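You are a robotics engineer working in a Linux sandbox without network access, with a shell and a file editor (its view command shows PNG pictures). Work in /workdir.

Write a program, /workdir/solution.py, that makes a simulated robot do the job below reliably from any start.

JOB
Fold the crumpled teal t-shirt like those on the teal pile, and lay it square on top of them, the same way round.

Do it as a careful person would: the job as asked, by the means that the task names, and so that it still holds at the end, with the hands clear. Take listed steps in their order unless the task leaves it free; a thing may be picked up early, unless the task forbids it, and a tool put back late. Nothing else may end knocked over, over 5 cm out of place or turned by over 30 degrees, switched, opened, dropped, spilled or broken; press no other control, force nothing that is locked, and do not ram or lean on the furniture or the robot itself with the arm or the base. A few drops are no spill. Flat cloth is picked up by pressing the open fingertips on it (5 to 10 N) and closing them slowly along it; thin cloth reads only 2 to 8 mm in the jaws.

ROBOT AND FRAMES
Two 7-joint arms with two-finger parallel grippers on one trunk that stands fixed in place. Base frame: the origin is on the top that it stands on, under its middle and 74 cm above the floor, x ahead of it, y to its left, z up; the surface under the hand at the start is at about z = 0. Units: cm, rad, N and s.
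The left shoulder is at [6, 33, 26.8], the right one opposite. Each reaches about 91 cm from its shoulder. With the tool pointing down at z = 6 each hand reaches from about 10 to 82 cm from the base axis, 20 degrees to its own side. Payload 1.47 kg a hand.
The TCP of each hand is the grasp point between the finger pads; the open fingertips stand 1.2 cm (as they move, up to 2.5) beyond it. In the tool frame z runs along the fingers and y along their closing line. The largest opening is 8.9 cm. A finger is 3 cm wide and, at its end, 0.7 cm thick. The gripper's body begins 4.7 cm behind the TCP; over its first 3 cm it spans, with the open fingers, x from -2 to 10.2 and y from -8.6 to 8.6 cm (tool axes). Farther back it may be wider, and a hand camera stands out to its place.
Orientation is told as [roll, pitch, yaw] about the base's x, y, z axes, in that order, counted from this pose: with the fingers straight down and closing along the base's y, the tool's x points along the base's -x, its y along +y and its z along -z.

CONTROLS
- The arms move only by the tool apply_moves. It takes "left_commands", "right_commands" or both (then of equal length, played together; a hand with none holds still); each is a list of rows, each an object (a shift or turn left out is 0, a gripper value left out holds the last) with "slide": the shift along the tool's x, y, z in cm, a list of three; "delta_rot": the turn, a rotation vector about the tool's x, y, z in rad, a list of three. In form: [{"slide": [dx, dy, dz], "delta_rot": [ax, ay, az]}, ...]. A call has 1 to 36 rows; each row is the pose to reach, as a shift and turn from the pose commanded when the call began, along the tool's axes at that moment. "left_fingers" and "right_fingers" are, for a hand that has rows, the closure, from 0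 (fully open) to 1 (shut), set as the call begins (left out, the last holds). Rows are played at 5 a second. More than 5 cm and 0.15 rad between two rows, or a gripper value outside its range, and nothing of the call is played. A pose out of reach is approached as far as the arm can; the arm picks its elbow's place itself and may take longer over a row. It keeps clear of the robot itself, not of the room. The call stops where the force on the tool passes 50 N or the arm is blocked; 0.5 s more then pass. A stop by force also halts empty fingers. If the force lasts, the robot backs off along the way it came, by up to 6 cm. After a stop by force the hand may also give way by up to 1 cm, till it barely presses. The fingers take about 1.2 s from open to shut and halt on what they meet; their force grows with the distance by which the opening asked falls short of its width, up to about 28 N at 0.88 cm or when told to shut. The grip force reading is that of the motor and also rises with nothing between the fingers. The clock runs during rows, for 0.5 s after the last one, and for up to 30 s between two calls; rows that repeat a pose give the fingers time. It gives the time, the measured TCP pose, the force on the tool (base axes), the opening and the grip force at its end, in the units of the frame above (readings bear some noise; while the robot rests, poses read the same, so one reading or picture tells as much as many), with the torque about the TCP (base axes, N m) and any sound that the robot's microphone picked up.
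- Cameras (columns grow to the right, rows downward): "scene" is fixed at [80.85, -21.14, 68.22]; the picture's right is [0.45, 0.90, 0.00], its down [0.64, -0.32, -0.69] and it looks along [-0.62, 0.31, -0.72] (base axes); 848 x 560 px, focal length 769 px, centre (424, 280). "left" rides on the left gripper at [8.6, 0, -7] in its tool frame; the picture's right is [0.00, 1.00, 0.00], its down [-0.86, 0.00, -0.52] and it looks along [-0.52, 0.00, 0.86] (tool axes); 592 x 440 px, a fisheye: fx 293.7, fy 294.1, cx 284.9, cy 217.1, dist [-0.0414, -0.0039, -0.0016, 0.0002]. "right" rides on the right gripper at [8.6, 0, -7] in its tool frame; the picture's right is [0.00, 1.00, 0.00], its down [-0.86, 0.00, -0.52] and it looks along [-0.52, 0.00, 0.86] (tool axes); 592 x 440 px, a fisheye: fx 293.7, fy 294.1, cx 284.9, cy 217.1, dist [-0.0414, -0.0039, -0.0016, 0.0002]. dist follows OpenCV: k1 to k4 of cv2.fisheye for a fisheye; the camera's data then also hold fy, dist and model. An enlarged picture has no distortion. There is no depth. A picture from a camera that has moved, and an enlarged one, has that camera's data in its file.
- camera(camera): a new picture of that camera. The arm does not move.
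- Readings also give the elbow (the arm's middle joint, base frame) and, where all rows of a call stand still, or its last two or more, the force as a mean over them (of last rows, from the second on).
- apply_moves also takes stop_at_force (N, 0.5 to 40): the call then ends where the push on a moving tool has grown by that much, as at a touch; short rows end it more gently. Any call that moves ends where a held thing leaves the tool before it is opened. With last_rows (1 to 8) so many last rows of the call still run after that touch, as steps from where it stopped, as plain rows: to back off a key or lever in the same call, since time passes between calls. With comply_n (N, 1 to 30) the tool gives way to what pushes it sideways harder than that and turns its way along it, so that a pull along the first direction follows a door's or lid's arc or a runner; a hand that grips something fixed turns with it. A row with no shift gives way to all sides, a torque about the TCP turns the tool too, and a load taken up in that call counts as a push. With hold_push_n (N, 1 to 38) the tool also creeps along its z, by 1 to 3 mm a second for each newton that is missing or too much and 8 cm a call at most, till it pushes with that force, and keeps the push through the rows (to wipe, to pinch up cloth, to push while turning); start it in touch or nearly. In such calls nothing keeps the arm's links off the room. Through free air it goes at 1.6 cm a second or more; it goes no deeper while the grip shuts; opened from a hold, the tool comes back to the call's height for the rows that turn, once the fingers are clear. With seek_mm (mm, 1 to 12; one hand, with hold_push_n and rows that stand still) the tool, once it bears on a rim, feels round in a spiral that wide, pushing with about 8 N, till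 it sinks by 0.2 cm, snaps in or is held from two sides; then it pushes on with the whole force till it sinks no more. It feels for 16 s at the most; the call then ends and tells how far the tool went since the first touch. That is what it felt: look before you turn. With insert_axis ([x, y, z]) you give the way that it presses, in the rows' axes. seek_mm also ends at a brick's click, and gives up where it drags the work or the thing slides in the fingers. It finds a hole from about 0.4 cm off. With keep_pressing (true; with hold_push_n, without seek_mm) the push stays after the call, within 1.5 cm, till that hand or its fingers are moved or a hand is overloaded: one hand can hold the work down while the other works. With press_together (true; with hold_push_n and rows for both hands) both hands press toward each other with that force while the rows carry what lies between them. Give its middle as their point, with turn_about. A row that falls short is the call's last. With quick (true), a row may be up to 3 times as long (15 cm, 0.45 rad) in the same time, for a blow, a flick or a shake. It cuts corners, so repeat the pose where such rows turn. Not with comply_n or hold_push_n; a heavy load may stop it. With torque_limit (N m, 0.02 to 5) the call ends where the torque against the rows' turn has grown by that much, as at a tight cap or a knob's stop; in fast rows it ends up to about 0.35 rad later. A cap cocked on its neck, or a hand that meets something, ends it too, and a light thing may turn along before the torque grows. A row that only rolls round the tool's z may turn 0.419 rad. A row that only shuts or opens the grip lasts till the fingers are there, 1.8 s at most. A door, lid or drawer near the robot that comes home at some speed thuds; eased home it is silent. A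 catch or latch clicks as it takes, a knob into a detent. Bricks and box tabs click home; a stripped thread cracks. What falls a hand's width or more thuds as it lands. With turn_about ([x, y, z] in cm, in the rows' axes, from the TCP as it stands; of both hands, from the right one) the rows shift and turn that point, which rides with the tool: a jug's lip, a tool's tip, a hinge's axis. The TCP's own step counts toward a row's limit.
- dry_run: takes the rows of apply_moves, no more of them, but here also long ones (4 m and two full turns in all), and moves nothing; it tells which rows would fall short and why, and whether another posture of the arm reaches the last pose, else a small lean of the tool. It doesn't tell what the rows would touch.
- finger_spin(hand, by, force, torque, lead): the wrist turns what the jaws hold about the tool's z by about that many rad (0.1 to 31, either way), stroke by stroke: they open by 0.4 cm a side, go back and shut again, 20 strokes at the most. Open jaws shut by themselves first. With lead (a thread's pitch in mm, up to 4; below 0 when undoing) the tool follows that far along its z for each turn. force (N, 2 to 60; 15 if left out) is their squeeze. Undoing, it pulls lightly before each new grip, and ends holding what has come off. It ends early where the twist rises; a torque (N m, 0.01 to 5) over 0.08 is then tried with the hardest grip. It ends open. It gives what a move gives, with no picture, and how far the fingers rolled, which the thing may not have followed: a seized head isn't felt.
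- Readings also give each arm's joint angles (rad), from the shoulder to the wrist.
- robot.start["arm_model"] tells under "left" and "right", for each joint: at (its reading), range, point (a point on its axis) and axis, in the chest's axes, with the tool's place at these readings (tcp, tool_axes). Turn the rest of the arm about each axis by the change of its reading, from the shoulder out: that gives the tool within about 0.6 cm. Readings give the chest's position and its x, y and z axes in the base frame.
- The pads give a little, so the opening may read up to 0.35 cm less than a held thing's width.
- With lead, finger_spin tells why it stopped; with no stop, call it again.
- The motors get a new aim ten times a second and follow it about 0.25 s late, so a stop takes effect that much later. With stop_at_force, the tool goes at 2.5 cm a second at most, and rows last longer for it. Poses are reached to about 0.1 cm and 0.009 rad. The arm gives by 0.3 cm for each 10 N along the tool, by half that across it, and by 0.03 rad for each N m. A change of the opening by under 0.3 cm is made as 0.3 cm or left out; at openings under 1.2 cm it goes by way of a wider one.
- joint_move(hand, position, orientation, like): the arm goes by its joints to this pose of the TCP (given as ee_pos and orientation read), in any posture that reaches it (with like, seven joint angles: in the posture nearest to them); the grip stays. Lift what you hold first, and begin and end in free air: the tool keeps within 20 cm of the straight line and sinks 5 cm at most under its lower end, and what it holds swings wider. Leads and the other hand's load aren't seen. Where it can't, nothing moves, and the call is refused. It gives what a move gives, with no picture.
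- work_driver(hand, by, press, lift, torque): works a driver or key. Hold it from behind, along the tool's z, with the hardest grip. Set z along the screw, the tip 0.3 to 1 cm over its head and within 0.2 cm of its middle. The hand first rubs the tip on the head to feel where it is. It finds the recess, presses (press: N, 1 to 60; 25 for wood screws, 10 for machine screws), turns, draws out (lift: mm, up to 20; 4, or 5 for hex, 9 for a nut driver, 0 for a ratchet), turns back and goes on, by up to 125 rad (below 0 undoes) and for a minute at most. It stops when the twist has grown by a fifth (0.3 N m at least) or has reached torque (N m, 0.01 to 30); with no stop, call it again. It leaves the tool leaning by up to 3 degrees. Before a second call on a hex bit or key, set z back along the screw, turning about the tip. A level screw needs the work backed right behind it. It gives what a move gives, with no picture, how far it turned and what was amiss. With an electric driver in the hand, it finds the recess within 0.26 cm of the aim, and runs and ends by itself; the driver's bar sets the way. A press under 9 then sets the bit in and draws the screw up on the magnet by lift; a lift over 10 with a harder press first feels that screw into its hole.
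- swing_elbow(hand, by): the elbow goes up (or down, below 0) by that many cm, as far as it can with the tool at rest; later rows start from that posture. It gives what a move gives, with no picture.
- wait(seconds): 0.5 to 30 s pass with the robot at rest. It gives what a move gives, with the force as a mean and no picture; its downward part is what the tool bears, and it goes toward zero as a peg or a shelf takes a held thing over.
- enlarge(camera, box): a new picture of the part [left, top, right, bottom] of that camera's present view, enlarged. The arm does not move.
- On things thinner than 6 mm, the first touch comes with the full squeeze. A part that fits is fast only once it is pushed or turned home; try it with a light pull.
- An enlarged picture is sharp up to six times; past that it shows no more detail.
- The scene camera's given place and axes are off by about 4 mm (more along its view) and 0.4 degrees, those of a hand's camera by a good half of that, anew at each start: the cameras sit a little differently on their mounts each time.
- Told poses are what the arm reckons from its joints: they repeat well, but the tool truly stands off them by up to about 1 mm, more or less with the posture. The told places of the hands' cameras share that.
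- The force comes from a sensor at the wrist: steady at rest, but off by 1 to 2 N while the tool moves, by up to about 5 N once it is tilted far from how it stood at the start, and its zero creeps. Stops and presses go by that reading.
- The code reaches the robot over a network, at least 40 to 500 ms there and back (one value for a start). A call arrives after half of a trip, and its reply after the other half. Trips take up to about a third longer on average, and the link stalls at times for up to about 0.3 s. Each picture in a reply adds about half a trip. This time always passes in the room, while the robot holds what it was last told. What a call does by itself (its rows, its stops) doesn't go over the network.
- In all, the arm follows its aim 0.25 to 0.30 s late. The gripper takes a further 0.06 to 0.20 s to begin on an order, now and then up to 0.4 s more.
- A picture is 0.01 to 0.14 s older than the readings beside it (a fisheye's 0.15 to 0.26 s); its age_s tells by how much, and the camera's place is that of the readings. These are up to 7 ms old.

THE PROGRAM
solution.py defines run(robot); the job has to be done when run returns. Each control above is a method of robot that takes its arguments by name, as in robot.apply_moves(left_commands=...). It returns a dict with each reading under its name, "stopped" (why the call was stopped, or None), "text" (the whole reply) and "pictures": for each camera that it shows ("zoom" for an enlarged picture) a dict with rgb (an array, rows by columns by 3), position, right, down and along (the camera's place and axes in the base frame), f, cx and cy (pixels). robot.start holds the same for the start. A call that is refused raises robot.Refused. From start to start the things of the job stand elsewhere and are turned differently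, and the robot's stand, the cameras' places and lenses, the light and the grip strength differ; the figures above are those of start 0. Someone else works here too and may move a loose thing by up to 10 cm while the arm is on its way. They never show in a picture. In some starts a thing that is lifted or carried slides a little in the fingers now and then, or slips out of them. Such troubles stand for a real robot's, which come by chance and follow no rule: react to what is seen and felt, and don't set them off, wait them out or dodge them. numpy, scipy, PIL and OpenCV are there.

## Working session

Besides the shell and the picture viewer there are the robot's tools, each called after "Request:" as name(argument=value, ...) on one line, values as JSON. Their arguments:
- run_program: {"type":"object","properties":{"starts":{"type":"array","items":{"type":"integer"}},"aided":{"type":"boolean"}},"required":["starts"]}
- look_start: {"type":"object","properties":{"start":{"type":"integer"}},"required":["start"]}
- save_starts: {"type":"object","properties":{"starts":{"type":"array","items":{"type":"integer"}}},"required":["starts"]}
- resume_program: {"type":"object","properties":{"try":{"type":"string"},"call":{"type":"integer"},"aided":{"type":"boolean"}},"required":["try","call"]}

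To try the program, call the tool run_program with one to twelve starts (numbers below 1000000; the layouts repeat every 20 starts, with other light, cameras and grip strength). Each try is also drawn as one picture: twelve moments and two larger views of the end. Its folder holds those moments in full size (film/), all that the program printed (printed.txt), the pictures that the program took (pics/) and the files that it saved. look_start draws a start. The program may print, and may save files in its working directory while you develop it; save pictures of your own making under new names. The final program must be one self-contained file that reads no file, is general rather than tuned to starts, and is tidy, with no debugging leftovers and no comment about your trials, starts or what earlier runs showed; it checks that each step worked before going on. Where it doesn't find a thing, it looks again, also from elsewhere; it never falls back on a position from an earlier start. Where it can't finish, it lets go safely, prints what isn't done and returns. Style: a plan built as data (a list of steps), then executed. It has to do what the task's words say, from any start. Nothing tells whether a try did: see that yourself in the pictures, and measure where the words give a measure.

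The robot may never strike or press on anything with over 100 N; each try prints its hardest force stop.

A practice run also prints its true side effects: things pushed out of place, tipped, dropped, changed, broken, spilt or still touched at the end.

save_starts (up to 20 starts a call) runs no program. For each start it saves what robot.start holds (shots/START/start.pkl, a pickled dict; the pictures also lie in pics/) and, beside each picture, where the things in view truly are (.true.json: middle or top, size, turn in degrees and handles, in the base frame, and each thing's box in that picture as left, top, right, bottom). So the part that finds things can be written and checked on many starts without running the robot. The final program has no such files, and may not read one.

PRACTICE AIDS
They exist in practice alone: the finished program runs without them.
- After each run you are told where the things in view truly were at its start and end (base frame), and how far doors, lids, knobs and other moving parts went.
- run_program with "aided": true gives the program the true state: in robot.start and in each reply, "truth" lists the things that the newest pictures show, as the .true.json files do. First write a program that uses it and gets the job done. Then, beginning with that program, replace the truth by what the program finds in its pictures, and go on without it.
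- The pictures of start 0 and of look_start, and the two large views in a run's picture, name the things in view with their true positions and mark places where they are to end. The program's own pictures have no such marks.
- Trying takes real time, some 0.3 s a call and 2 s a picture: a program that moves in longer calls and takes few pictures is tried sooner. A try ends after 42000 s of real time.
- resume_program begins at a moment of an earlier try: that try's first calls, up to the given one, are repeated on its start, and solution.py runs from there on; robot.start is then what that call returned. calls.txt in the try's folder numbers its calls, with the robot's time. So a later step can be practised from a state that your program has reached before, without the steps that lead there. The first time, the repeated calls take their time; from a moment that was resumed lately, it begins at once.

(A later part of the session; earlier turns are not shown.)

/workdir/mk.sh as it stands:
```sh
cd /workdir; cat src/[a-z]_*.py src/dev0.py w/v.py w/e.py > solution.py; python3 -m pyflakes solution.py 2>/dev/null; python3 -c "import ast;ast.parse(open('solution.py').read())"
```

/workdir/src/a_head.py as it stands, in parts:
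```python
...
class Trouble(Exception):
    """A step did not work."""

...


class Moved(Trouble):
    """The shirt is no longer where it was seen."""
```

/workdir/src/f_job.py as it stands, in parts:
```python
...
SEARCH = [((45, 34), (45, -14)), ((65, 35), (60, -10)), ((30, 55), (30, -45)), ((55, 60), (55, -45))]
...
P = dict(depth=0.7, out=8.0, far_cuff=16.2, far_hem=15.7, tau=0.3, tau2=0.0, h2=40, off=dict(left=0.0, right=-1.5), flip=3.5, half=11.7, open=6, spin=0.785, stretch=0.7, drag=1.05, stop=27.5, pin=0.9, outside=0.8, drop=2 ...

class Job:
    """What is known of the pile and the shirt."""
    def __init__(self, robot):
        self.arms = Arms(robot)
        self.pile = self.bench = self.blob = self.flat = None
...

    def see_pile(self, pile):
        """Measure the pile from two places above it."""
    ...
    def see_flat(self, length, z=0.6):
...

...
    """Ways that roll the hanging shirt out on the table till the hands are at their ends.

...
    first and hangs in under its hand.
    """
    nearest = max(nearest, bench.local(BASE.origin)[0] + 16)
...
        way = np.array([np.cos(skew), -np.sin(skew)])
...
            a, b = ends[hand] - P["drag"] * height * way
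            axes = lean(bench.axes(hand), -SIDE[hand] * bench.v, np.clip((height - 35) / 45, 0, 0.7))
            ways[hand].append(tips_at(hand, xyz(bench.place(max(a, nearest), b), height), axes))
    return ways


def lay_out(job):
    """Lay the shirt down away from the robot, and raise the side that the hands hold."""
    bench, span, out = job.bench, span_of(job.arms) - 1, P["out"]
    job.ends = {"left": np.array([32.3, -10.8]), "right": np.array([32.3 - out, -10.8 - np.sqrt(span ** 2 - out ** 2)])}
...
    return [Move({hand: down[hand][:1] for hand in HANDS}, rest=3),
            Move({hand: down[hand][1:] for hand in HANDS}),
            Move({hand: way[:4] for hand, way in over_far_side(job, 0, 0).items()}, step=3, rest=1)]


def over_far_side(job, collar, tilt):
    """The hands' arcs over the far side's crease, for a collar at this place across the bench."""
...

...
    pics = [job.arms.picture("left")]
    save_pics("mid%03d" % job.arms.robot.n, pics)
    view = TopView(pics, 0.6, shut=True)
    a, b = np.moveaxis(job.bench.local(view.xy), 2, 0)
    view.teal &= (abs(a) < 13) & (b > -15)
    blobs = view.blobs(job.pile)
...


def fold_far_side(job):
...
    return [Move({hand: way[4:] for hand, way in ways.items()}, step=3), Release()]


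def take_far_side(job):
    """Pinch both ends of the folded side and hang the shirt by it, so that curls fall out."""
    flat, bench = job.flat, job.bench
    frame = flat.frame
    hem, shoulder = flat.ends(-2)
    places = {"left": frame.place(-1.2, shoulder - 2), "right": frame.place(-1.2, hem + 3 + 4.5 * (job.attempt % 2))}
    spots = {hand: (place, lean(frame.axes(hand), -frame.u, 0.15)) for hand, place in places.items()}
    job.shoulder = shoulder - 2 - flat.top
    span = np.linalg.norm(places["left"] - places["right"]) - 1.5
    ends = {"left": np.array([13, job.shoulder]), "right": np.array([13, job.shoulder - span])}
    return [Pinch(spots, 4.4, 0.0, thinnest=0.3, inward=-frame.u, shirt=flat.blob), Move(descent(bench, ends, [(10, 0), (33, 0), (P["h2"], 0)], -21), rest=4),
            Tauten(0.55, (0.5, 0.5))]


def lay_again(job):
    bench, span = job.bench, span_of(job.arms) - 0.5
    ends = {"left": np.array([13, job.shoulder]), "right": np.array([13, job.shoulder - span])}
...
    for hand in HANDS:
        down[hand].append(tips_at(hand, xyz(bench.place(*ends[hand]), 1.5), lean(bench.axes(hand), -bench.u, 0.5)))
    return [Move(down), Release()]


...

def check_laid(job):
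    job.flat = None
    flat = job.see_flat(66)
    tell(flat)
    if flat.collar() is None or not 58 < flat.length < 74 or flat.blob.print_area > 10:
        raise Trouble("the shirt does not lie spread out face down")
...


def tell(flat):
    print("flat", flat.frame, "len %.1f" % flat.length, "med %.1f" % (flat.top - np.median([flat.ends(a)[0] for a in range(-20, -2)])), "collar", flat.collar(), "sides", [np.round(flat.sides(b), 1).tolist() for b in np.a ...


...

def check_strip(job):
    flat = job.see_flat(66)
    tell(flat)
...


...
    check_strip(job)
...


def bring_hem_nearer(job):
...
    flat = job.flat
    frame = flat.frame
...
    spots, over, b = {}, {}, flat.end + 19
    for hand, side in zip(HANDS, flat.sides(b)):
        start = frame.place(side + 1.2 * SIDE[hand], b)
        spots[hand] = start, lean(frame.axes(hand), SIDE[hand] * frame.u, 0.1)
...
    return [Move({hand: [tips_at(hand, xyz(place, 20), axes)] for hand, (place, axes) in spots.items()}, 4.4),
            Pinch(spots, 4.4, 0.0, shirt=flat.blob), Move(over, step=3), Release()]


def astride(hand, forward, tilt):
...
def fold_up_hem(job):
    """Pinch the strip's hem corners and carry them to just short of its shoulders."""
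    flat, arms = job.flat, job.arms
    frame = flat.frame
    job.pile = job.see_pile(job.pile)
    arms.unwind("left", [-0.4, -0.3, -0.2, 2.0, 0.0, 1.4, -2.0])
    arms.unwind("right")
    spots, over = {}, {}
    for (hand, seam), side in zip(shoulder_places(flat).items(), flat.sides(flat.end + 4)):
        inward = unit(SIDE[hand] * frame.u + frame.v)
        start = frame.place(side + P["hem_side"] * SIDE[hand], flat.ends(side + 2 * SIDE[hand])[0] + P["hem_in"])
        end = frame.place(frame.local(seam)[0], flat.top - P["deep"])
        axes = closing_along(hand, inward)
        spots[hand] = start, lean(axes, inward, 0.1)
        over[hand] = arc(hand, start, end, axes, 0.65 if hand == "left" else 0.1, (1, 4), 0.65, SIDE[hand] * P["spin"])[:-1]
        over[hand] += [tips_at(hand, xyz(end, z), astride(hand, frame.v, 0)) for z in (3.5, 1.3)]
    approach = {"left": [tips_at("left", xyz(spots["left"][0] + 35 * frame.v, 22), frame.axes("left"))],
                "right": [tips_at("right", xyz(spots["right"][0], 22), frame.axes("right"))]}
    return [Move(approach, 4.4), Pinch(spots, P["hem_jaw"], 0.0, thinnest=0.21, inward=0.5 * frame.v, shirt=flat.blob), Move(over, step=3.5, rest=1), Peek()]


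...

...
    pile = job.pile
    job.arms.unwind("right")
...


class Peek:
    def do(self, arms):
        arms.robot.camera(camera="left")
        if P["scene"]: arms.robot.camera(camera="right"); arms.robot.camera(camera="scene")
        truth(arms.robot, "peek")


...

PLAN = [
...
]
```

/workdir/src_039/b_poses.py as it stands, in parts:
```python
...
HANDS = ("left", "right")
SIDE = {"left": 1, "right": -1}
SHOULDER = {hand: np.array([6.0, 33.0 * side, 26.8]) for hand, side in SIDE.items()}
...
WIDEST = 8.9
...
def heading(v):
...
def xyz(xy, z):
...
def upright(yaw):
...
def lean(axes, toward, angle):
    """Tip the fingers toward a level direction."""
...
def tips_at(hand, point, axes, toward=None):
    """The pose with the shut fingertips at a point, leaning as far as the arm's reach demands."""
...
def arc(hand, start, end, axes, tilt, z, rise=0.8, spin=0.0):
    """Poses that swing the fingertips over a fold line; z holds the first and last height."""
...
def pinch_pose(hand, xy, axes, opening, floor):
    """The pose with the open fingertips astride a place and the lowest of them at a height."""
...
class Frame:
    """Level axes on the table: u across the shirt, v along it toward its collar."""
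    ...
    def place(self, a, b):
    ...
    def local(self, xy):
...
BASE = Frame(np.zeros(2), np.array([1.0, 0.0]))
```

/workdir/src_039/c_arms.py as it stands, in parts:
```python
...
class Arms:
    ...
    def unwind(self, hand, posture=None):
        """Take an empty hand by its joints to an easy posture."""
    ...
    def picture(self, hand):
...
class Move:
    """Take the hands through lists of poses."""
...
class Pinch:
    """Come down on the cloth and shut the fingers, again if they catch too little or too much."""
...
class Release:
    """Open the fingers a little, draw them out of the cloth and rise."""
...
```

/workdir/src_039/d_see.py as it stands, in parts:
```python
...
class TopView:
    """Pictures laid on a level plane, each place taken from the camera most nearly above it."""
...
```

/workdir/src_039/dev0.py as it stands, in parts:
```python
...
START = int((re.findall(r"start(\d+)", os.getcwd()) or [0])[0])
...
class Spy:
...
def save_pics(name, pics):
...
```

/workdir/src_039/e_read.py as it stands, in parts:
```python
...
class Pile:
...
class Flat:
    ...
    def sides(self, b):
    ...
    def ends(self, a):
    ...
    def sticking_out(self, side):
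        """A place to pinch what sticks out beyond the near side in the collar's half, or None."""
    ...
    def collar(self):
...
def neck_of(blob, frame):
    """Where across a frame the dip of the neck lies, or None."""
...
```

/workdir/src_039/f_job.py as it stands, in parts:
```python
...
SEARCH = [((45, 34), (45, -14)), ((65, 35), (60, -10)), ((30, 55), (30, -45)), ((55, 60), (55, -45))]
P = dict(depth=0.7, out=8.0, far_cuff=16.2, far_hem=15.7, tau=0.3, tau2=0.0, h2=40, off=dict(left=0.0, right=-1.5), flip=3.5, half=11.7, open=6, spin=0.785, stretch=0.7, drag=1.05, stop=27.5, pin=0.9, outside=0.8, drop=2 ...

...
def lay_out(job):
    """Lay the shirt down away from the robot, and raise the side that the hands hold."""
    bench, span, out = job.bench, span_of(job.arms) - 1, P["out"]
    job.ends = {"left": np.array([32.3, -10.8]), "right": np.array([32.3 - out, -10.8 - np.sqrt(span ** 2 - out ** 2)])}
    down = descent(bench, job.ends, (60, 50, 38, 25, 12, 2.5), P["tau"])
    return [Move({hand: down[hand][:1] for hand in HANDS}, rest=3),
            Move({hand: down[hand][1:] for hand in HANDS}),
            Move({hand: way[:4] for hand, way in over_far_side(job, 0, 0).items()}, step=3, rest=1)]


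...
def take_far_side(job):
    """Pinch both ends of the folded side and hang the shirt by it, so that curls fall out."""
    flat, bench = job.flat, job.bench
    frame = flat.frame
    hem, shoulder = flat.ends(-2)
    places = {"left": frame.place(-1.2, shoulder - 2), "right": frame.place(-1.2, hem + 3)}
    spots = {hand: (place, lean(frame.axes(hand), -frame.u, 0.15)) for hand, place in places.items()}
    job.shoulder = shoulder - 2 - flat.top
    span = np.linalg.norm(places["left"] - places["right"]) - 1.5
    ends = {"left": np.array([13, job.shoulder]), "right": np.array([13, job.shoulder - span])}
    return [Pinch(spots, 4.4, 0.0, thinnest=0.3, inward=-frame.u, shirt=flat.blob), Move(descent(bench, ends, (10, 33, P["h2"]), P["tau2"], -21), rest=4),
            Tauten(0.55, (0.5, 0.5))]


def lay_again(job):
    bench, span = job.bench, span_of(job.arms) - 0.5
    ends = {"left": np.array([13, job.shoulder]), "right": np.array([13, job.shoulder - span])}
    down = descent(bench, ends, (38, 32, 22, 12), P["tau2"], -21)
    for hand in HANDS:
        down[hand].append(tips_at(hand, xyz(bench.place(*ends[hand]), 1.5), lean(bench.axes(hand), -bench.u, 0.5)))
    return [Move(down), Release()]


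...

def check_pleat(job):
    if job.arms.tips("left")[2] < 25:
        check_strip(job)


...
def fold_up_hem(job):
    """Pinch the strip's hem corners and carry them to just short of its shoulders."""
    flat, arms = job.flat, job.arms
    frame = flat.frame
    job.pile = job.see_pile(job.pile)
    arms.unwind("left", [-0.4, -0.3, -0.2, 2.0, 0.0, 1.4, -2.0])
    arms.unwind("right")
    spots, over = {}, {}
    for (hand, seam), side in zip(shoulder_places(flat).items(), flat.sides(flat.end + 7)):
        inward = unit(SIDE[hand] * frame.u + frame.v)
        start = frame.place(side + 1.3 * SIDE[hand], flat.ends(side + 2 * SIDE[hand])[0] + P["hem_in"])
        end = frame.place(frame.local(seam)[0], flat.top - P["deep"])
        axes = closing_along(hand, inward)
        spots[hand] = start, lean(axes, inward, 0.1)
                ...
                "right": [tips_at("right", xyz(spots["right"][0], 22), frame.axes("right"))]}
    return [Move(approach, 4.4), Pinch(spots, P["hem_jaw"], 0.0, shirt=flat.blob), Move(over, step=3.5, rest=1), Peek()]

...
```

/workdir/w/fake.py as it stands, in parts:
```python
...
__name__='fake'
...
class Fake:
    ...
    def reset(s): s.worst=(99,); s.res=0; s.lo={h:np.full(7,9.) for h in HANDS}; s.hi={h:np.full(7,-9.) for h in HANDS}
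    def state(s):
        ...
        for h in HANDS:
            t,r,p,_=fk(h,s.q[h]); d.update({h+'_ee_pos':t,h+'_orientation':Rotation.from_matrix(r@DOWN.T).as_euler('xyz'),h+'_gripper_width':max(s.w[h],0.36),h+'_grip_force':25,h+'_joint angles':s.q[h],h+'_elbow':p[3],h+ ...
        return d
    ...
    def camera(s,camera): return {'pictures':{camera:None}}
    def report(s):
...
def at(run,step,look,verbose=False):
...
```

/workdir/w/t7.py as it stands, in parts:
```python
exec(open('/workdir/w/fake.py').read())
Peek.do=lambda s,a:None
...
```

View /workdir/w/o.jpg

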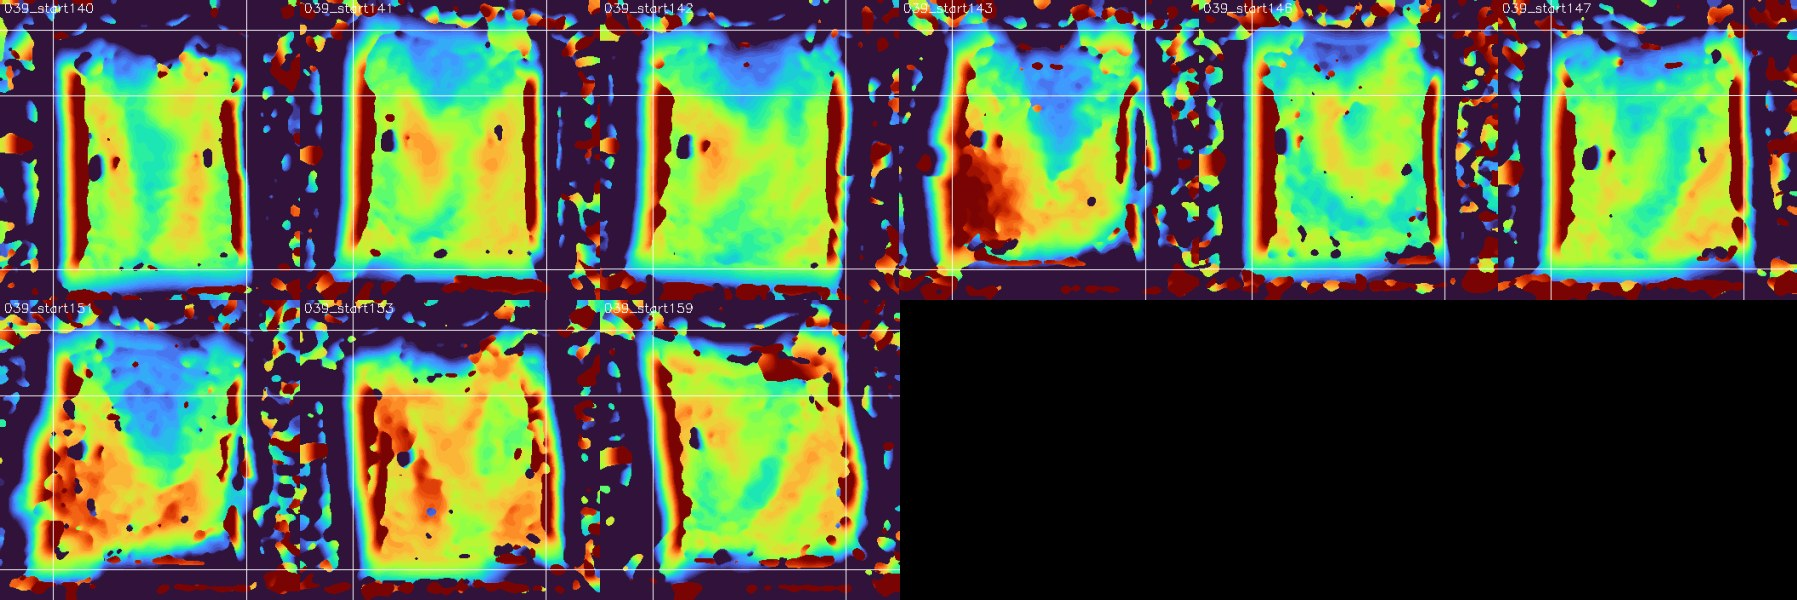

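```bash
cd /workdir && cp -r src src_039 && python3 - <<'E'
import re
p='src/f_job.py'; s=open(p).read()
def sub(a,b):
    global s
    assert s.count(a)==1,(s.count(a),a); s=s.replace(a,b)
def func(name,new):
    global s
    m=re.search(r'^def %s\(.*?(?=^\S)'%name,s[:],re.S|re.M)
    m=re.search(r'^def %s\(.*?\n\n\n'%name,s,re.S|re.M); s=s[:m.start()]+(new.strip('\n')+'\n\n\n' if new else '')+s[m.end():]
sub('hem_in=1.0, hem_jaw=3.6,','hem_in=1.3, hem_side=1.7, hem_jaw=3.8, brush=1.5, unskew=[(24, 1), (20, 0.4), (16, -0.1), (10, 0)],')
sub('self.pile = self.bench = self.blob = self.flat = None','self.pile = self.bench = self.blob = self.flat = None\n        self.attempt = 0')
func('descent','''
def descent(bench, ends, stations, nearest=-np.inf):
    """Ways that roll the hanging shirt out on the table till the hands are at their ends.

    Each station is the left hand's height and a skew. With a skew, the collar's end comes down
    first and hangs in under its hand.
    """
    nearest = max(nearest, bench.local(BASE.origin)[0] + 16)
    ways = {hand: [] for hand in HANDS}
    for left, skew in stations:
        way = np.array([np.cos(skew), -np.sin(skew)])
        for hand, height in zip(HANDS, (left, max(left + (ends["right"] - ends["left"]) @ way, 2.5))):
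            a, b = ends[hand] - P["drag"] * height * way
            axes = lean(bench.axes(hand), -SIDE[hand] * bench.v, np.clip((height - 35) / 45, 0, 0.7))
            ways[hand].append(tips_at(hand, xyz(bench.place(max(a, nearest), b), height), axes))
    return ways
''')
sub('down = descent(bench, job.ends, (60, 50, 38, 25, 12, 2.5), P["tau"])','skew = P["tau"] + 0.05 * job.attempt\n    down = descent(bench, job.ends, [(h, skew * part) for h, part in [(60, 1), (50, 1), (38, 1), *P["unskew"], (2.5, 0)]])')
func('fold_far_side','''
def check_collar(job):
    pics = [job.arms.picture("left")]
    save_pics("mid%03d" % job.arms.robot.n, pics)
    view = TopView(pics, 0.6, shut=True)
    a, b = np.moveaxis(job.bench.local(view.xy), 2, 0)
    view.teal &= (abs(a) < 13) & (b > -15)
    blobs = view.blobs(job.pile)
    job.collar = neck_of(blobs[0], job.bench) if blobs else None
    print("collar at", job.collar)
    if job.collar is None:
        raise Flaw("the collar is tucked under")


def fold_far_side(job):
    """Lay the raised side over by as much as the collar's place and the pile's width ask."""
    ways = over_far_side(job, np.clip(0.7 * (job.collar or 0), -3.5, 2), 0.35)
    return [Move({hand: way[4:] for hand, way in ways.items()}, step=3), Release()]
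''')
sub('"right": frame.place(-1.2, hem + 3)}','"right": frame.place(-1.2, hem + 3 + 4.5 * (job.attempt % 2))}')
sub('Move(descent(bench, ends, (10, 33, P["h2"]), P["tau2"], -21), rest=4)','Move(descent(bench, ends, [(10, 0), (33, 0), (P["h2"], 0)], -21), rest=4)')
sub('down = descent(bench, ends, (38, 32, 22, 12), P["tau2"], -21)','down = descent(bench, ends, [(38, 0), (32, 0), (22, 0), (12, 0)], -21)')
func('check_laid','''
def check_laid(job):
    job.flat = None
    flat = job.see_flat(66)
    tell(flat)
    if flat.collar() is None or not 58 < flat.length < 74 or flat.blob.print_area > 10:
        raise Trouble("the shirt does not lie spread out face down")
    if flat.top - np.median([flat.ends(a)[0] for a in range(-30, -2)]) < SHIRT_LENGTH - 2.5:
        raise Flaw("the hem is curled")
''')
sub('''    print("flat", flat.frame, "len %.1f" % flat.length,''','''    print("flat", flat.frame, "len %.1f" % flat.length, "med %.1f" % (flat.top - np.median([flat.ends(a)[0] for a in range(-20, -2)])),''')
sub('P = dict(','SHIRT_LENGTH = 67\nP = dict(')
func('check_strip','''
def check_strip(job):
    flat = job.see_flat(66)
    tell(flat)
    if flat.collar() is None or abs(np.ptp(flat.sides(flat.end + 10)) - job.width) > 6:
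        raise Trouble("the sides are not folded in")


def check_sleeve(job):
    check_strip(job)
    if job.flat.sticking_out(-job.width) is not None:
        raise Flaw("a sleeve sticks out")
''')
func('bring_hem_nearer','''
def bring_hem_nearer(job):
    """Make a pleat across the strip, so that the left hand reaches its hem; folding the hem up pulls it out again."""
    flat = job.flat
    frame = flat.frame
    carry = np.clip(np.linalg.norm(frame.place(-job.width, flat.end) - SHOULDER["left"][:2]) - 68, 9, 15)
    spots, over, b = {}, {}, flat.end + 19
    for hand, side in zip(HANDS, flat.sides(b)):
        start = frame.place(side + 1.2 * SIDE[hand], b)
        spots[hand] = start, lean(frame.axes(hand), SIDE[hand] * frame.u, 0.1)
        over[hand] = arc(hand, start, start + carry * frame.v, frame.axes(hand), 0, (1, 2.5), 0.8)
    return [Move({hand: [tips_at(hand, xyz(place, 20), axes)] for hand, (place, axes) in spots.items()}, 4.4),
            Pinch(spots, 4.4, 0.0, shirt=flat.blob), Move(over, step=3), Release()]
''')
func('check_pleat','')
sub('flat.sides(flat.end + 7)):','flat.sides(flat.end + 4)):')
sub('frame.place(side + 1.3 * SIDE[hand], flat.ends','frame.place(side + P["hem_side"] * SIDE[hand], flat.ends')
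sub('Pinch(spots, P["hem_jaw"], 0.0, shirt=flat.blob), Move(over, step=3.5, rest=1), Peek()]','Pinch(spots, P["hem_jaw"], 0.0, thinnest=0.21, inward=0.5 * frame.v, shirt=flat.blob), Move(over, step=3.5, rest=1), Peek()]')
sub('class Peek:','''def brush_collar(job):
    """Pass the open fingers low over the collar, to lay back what still stands up."""
    pile = job.pile
    job.arms.unwind("right")
    if P.get("before"): job.see_pile(pile); truth(job.arms.robot, "before brush")
    axes = upright(heading(pile.frame.u) + np.pi)
    way = [pinch_pose("left", pile.frame.place(a - pile.length / 2, 0), axes, WIDEST, pile.top + height)
           for a, height in ((9, 10), (9, 3), (6.5, P["brush"] + 0.3), (0, P["brush"]), (0, 12))]
    return [Move({"left": way[:1]}, WIDEST), Move({"left": way[1:]}, step=1.5)]


class Peek:''')
sub('''    job.arms.unwind("right")
    pile = job.see_pile(job.pile)''','''    pile = job.see_pile(job.pile)''')
s=s[:s.index('PLAN = [')]+'''PLAN = [
    ("find the pile and the shirt", [survey]),
    ("hang the shirt up by one side", [take_cuff, take_hem, hang, check_hang]),
    ("lay it out", [lay_out, check_collar]),
    ("fold the far side in", [fold_far_side, check_folded_side]),
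    ("shake it smooth", [take_far_side, lay_again, check_laid]),
    ("fold the near side in", [fold_near_side, check_strip]),
    ("turn the sleeve in", [fold_sleeve, check_sleeve]),
    ("bring the hem within reach", [bring_hem_nearer, check_strip]),
    ("fold the hem up and lay the shirt on the pile", [fold_up_hem, lift_packet, lay_down_packet]),
    ("smooth the collar", [brush_collar, check_pile]),
]
'''
open(p,'w').write(s)
p='src/a_head.py'; s=open(p).read()
sub('class Moved(Trouble):','class Flaw(Trouble):\n    """A step worked, but not neatly."""\n\n\nclass Moved(Trouble):')
open(p,'w').write(s)
E
cat > w/e.py <<'E'
LAY = {1: (42, 35), 4: (47, 50), 7: (47, 35), 8: (42, 50), 16: (42, 50), 19: (42, 50), 11: (42, 45), 12: (37, 45), 18: (47, 50)}
def run(robot):
    np.set_printoptions(precision=2, suppress=True, legacy="1.25")
    robot = Spy(robot); job = Job(robot); vary()
    plan = survey
    try:
        if robot.start["t"] > 1:
            c = np.array(LAY.get(START % 20, (47, 45)), float)
            job.pile = Pile(Frame(c + (0.4, 0), BASE.u), 35.3, 28.2, 3.5); job.bench = Frame(np.array([43.5, min(c[1] - 19.4, 26)]), BASE.u)
            resume(job)
        for name, parts in PLAN:
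            for job.attempt in range(P.pop("first", 0), 3):
                try:
                    for plan in parts:
                        print("==", plan.__name__); job.arms.run(plan(job) or [])
                    break
                except Flaw as e:
                    print("FLAW", e); builtins.print("FLAW", e)
                except Moved as e:
                    print("MOVED", e); builtins.print("MOVED", plan.__name__); job.arms.run([Release()])
            truth(robot)
    except Trouble as e:
        print("TROUBLE", e); builtins.print("TROUBLE", plan.__name__, e); robot.camera(camera="scene")
E
cat > w/v.py <<'E'
def vary():
    P["before"] = True
    if START % 2: P["unskew"] = [(24, 1), (23, 0.33), (22, -0.33), (14, -0.17)]
def resume(job):
    del PLAN[:-3]
    job.width = 28; job.see_flat(66)
E
cat > w/t8.py <<'E'
exec(open('/workdir/w/fake.py').read())
Peek.do=lambda s,a:None
truth=lambda *a:None
_s=Fake.state
def st(s):
    d=_s(s); s.k=getattr(s,'k',0)+0.05
    for h in HANDS: d[h+'_gripper_width']+=s.k
    return d
Fake.state=st
Pinch.thickest=99
_p=print
def print(*a):
    if not str(a[0]).startswith('pins'): _p(*a)
for r in ('039_start140','039_start141','039_start144','039_start147','039_start148','035_start132'):
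    job=at(r,'bring_hem_nearer',4,r[-3:] in sys.argv); job.bench.origin[1]=min(job.bench.origin[1],26)
    for f in (bring_hem_nearer,fold_up_hem,lift_packet,lay_down_packet,brush_collar):
        job.arms.robot.reset(); job.arms.robot.k=0
        try: job.arms.run(f(job))
        except Trouble as e: print(e)
        if f is bring_hem_nearer:
            fl=job.flat; c=np.clip(np.linalg.norm(fl.frame.place(-28,fl.end)-SHOULDER['left'][:2])-68,9,15); fl.points[:,1]*=(67-c)/67; fl.end+=c
        print(r[-3:],job.pile.frame.origin,f.__name__[:9],job.arms.robot.report())
for un in (P['unskew'],[(24, 1), (23, 0.33), (22, -0.33), (14, -0.17)]):
  for job.attempt in (0,2):
    P['unskew']=un; a=job.attempt; job=at('039_start140','lay_out',1); job.attempt=a; job.arms.run(lay_out(job)); print(job.arms.robot.report())
E
sh mk.sh; python3 w/t8.py
```

```text
140 [47. 45.] bring_hem gap 10.0 hand fore res 0.0 | l j2 -0.4 j4 2.1 j6 0.7 j7 -1.3..-0.2 | r j2 -0.3 j4 2.1 j6 0.7 j7 -1.7..-1.3
140 [47. 45.] fold_up_h gap 12.8 hand fore res 0.0 | l j2 -0.6 j4 2.8 j6 0.5 j7 -2.3..0.9 | r j2 0.1 j4 2.1 j6 0.7 j7 -1.5..0.7
140 [47. 45.] lift_pack gap 12.5 cam hand res 0.0 | l j2 -0.6 j4 2.9 j6 0.3 j7 -2.1..0.3 | r j2 0.5 j4 1.2 j6 0.9 j7 0.4..2.4
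140 [47. 45.] lay_down_ gap 14.8 cam hand res 0.0 | l j2 -0.3 j4 2.7 j6 0.3 j7 -2.8..-2.1 | r j2 0.6 j4 1.4 j6 0.0 j7 2.5..3.1
140 [47. 45.] brush_col gap 14.7 fore cam res 0.0 | l j2 -0.7 j4 3.0 j6 0.6 j7 -2.1..-0.4 | r j2 9.0 j4 -9.0 j6 9.0 j7 9.0..-9.0
141 [42. 35.] bring_hem gap 10.0 hand fore res 0.0 | l j2 -0.3 j4 2.0 j6 0.8 j7 -1.1..-0.2 | r j2 -0.1 j4 2.1 j6 0.7 j7 -2.0..-1.3
141 [42. 35.] fold_up_h gap 11.5 hand fore res 0.0 | l j2 -0.4 j4 2.7 j6 0.5 j7 -2.0..1.1 | r j2 0.1 j4 2.1 j6 0.7 j7 -1.7..0.6
141 [42. 35.] lift_pack gap 11.6 hand fore res 0.0 | l j2 -0.2 j4 2.7 j6 0.3 j7 -0.9..1.1 | r j2 0.4 j4 1.5 j6 0.9 j7 0.3..2.4
141 [42. 35.] lay_down_ gap 14.8 cam hand res 0.0 | l j2 1.4 j4 2.9 j6 1.7 j7 -1.2..-0.9 | r j2 0.4 j4 1.7 j6 0.7 j7 2.3..2.8
141 [42. 35.] brush_col gap 10.1 hand cam res 0.0 | l j2 1.2 j4 2.9 j6 1.3 j7 -0.9..0.8 | r j2 9.0 j4 -9.0 j6 9.0 j7 9.0..-9.0
144 [47. 50.] bring_hem gap 10.0 hand fore res 0.0 | l j2 -0.4 j4 2.2 j6 0.7 j7 -1.3..-0.2 | r j2 -0.4 j4 2.1 j6 0.7 j7 -1.6..-1.2
144 [47. 50.] fold_up_h gap 11.3 hand fore res 0.0 | l j2 -0.6 j4 2.9 j6 0.5 j7 -2.3..0.9 | r j2 0.0 j4 2.2 j6 0.7 j7 -1.5..0.8
144 [47. 50.] lift_pack gap 12.7 cam cam res 0.0 | l j2 -0.6 j4 2.9 j6 0.3 j7 -2.2..0.3 | r j2 0.5 j4 1.3 j6 0.8 j7 0.5..2.5
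144 [47. 50.] lay_down_ gap 16.3 cam hand res 0.0 | l j2 -0.2 j4 2.6 j6 0.4 j7 -2.9..-2.2 | r j2 0.6 j4 1.4 j6 -0.2 j7 2.3..3.1
144 [47. 50.] brush_col gap 17.9 fore cam res 0.0 | l j2 -0.6 j4 2.9 j6 0.5 j7 -2.1..-0.5 | r j2 9.0 j4 -9.0 j6 9.0 j7 9.0..-9.0
147 [47. 35.] bring_hem gap 10.5 hand fore res 0.0 | l j2 -0.3 j4 2.0 j6 0.9 j7 -1.3..-0.0 | r j2 -0.2 j4 2.1 j6 0.7 j7 -1.9..-1.3
147 [47. 35.] fold_up_h gap 12.4 hand fore res 0.0 | l j2 -0.4 j4 2.7 j6 0.5 j7 -2.0..1.0 | r j2 0.1 j4 2.1 j6 0.7 j7 -1.6..0.7
147 [47. 35.] lift_pack gap 12.3 hand fore res 0.0 | l j2 -0.2 j4 2.7 j6 0.3 j7 -1.0..1.1 | r j2 0.4 j4 1.5 j6 0.9 j7 0.3..2.3
147 [47. 35.] lay_down_ gap 14.8 cam hand res 0.0 | l j2 1.2 j4 2.8 j6 1.5 j7 -1.2..-1.0 | r j2 0.5 j4 1.6 j6 0.5 j7 2.3..2.7
147 [47. 35.] brush_col gap 11.4 hand cam res 0.0 | l j2 1.0 j4 2.9 j6 1.2 j7 -0.9..0.8 | r j2 9.0 j4 -9.0 j6 9.0 j7 9.0..-9.0
148 [42. 50.] bring_hem gap 11.1 hand fore res 0.0 | l j2 -0.4 j4 2.2 j6 0.7 j7 -1.3..-0.2 | r j2 -0.3 j4 2.1 j6 0.7 j7 -1.7..-1.2
148 [42. 50.] fold_up_h gap 14.0 hand fore res 0.0 | l j2 -0.6 j4 2.9 j6 0.4 j7 -2.4..1.0 | r j2 0.1 j4 2.1 j6 0.7 j7 -1.5..0.8
148 [42. 50.] lift_pack gap 12.6 cam hand res 0.0 | l j2 0.2 j4 2.9 j6 0.3 j7 -1.3..1.0 | r j2 0.5 j4 1.3 j6 0.9 j7 0.5..2.6
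148 [42. 50.] lay_down_ gap 15.4 col wr res 0.0 | l j2 1.4 j4 2.6 j6 1.6 j7 -1.6..-1.3 | r j2 0.6 j4 1.4 j6 -0.1 j7 2.5..3.1
148 [42. 50.] brush_col gap 22.8 hand cam res 0.0 | l j2 1.4 j4 2.9 j6 1.5 j7 -1.3..0.4 | r j2 9.0 j4 -9.0 j6 9.0 j7 9.0..-9.0
132 [37. 45.] bring_hem gap 10.4 hand fore res 0.0 | l j2 -0.5 j4 2.2 j6 0.7 j7 -1.2..-0.2 | r j2 -0.4 j4 2.1 j6 0.7 j7 -1.7..-1.2
132 [37. 45.] fold_up_h gap 12.9 hand fore res 0.0 | l j2 -0.6 j4 3.0 j6 0.5 j7 -2.2..1.0 | r j2 0.1 j4 2.1 j6 0.7 j7 -1.5..0.8
132 [37. 45.] lift_pack gap 12.3 cam hand res 0.0 | l j2 0.2 j4 2.9 j6 0.3 j7 -1.1..1.1 | r j2 0.5 j4 1.2 j6 0.9 j7 0.5..2.6
132 [37. 45.] lay_down_ gap 12.9 col hand res 0.0 | l j2 1.5 j4 2.8 j6 1.7 j7 -1.7..-1.1 | r j2 0.5 j4 1.3 j6 0.5 j7 2.6..2.9
132 [37. 45.] brush_col gap 18.0 hand cam res 0.0 | l j2 1.2 j4 2.9 j6 1.3 j7 -1.2..0.4 | r j2 9.0 j4 -9.0 j6 9.0 j7 9.0..-9.0
gap 36.5 cam cam res 0.0 | l j2 -0.8 j4 2.0 j6 1.0 j7 -1.4..-1.1 | r j2 -0.9 j4 2.3 j6 0.8 j7 -1.8..-0.8
gap 36.2 cam cam res 0.0 | l j2 -0.7 j4 2.0 j6 1.0 j7 -1.4..-1.1 | r j2 -0.8 j4 2.3 j6 0.8 j7 -1.8..-0.6
gap 36.2 cam cam res 0.0 | l j2 -0.8 j4 2.0 j6 1.0 j7 -1.4..-1.1 | r j2 -0.9 j4 2.3 j6 0.8 j7 -1.8..-0.8
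gap 35.9 cam cam res 0.0 | l j2 -0.7 j4 2.0 j6 1.1 j7 -1.4..-1.1 | r j2 -0.8 j4 2.3 j6 0.8 j7 -1.9..-0.6
```

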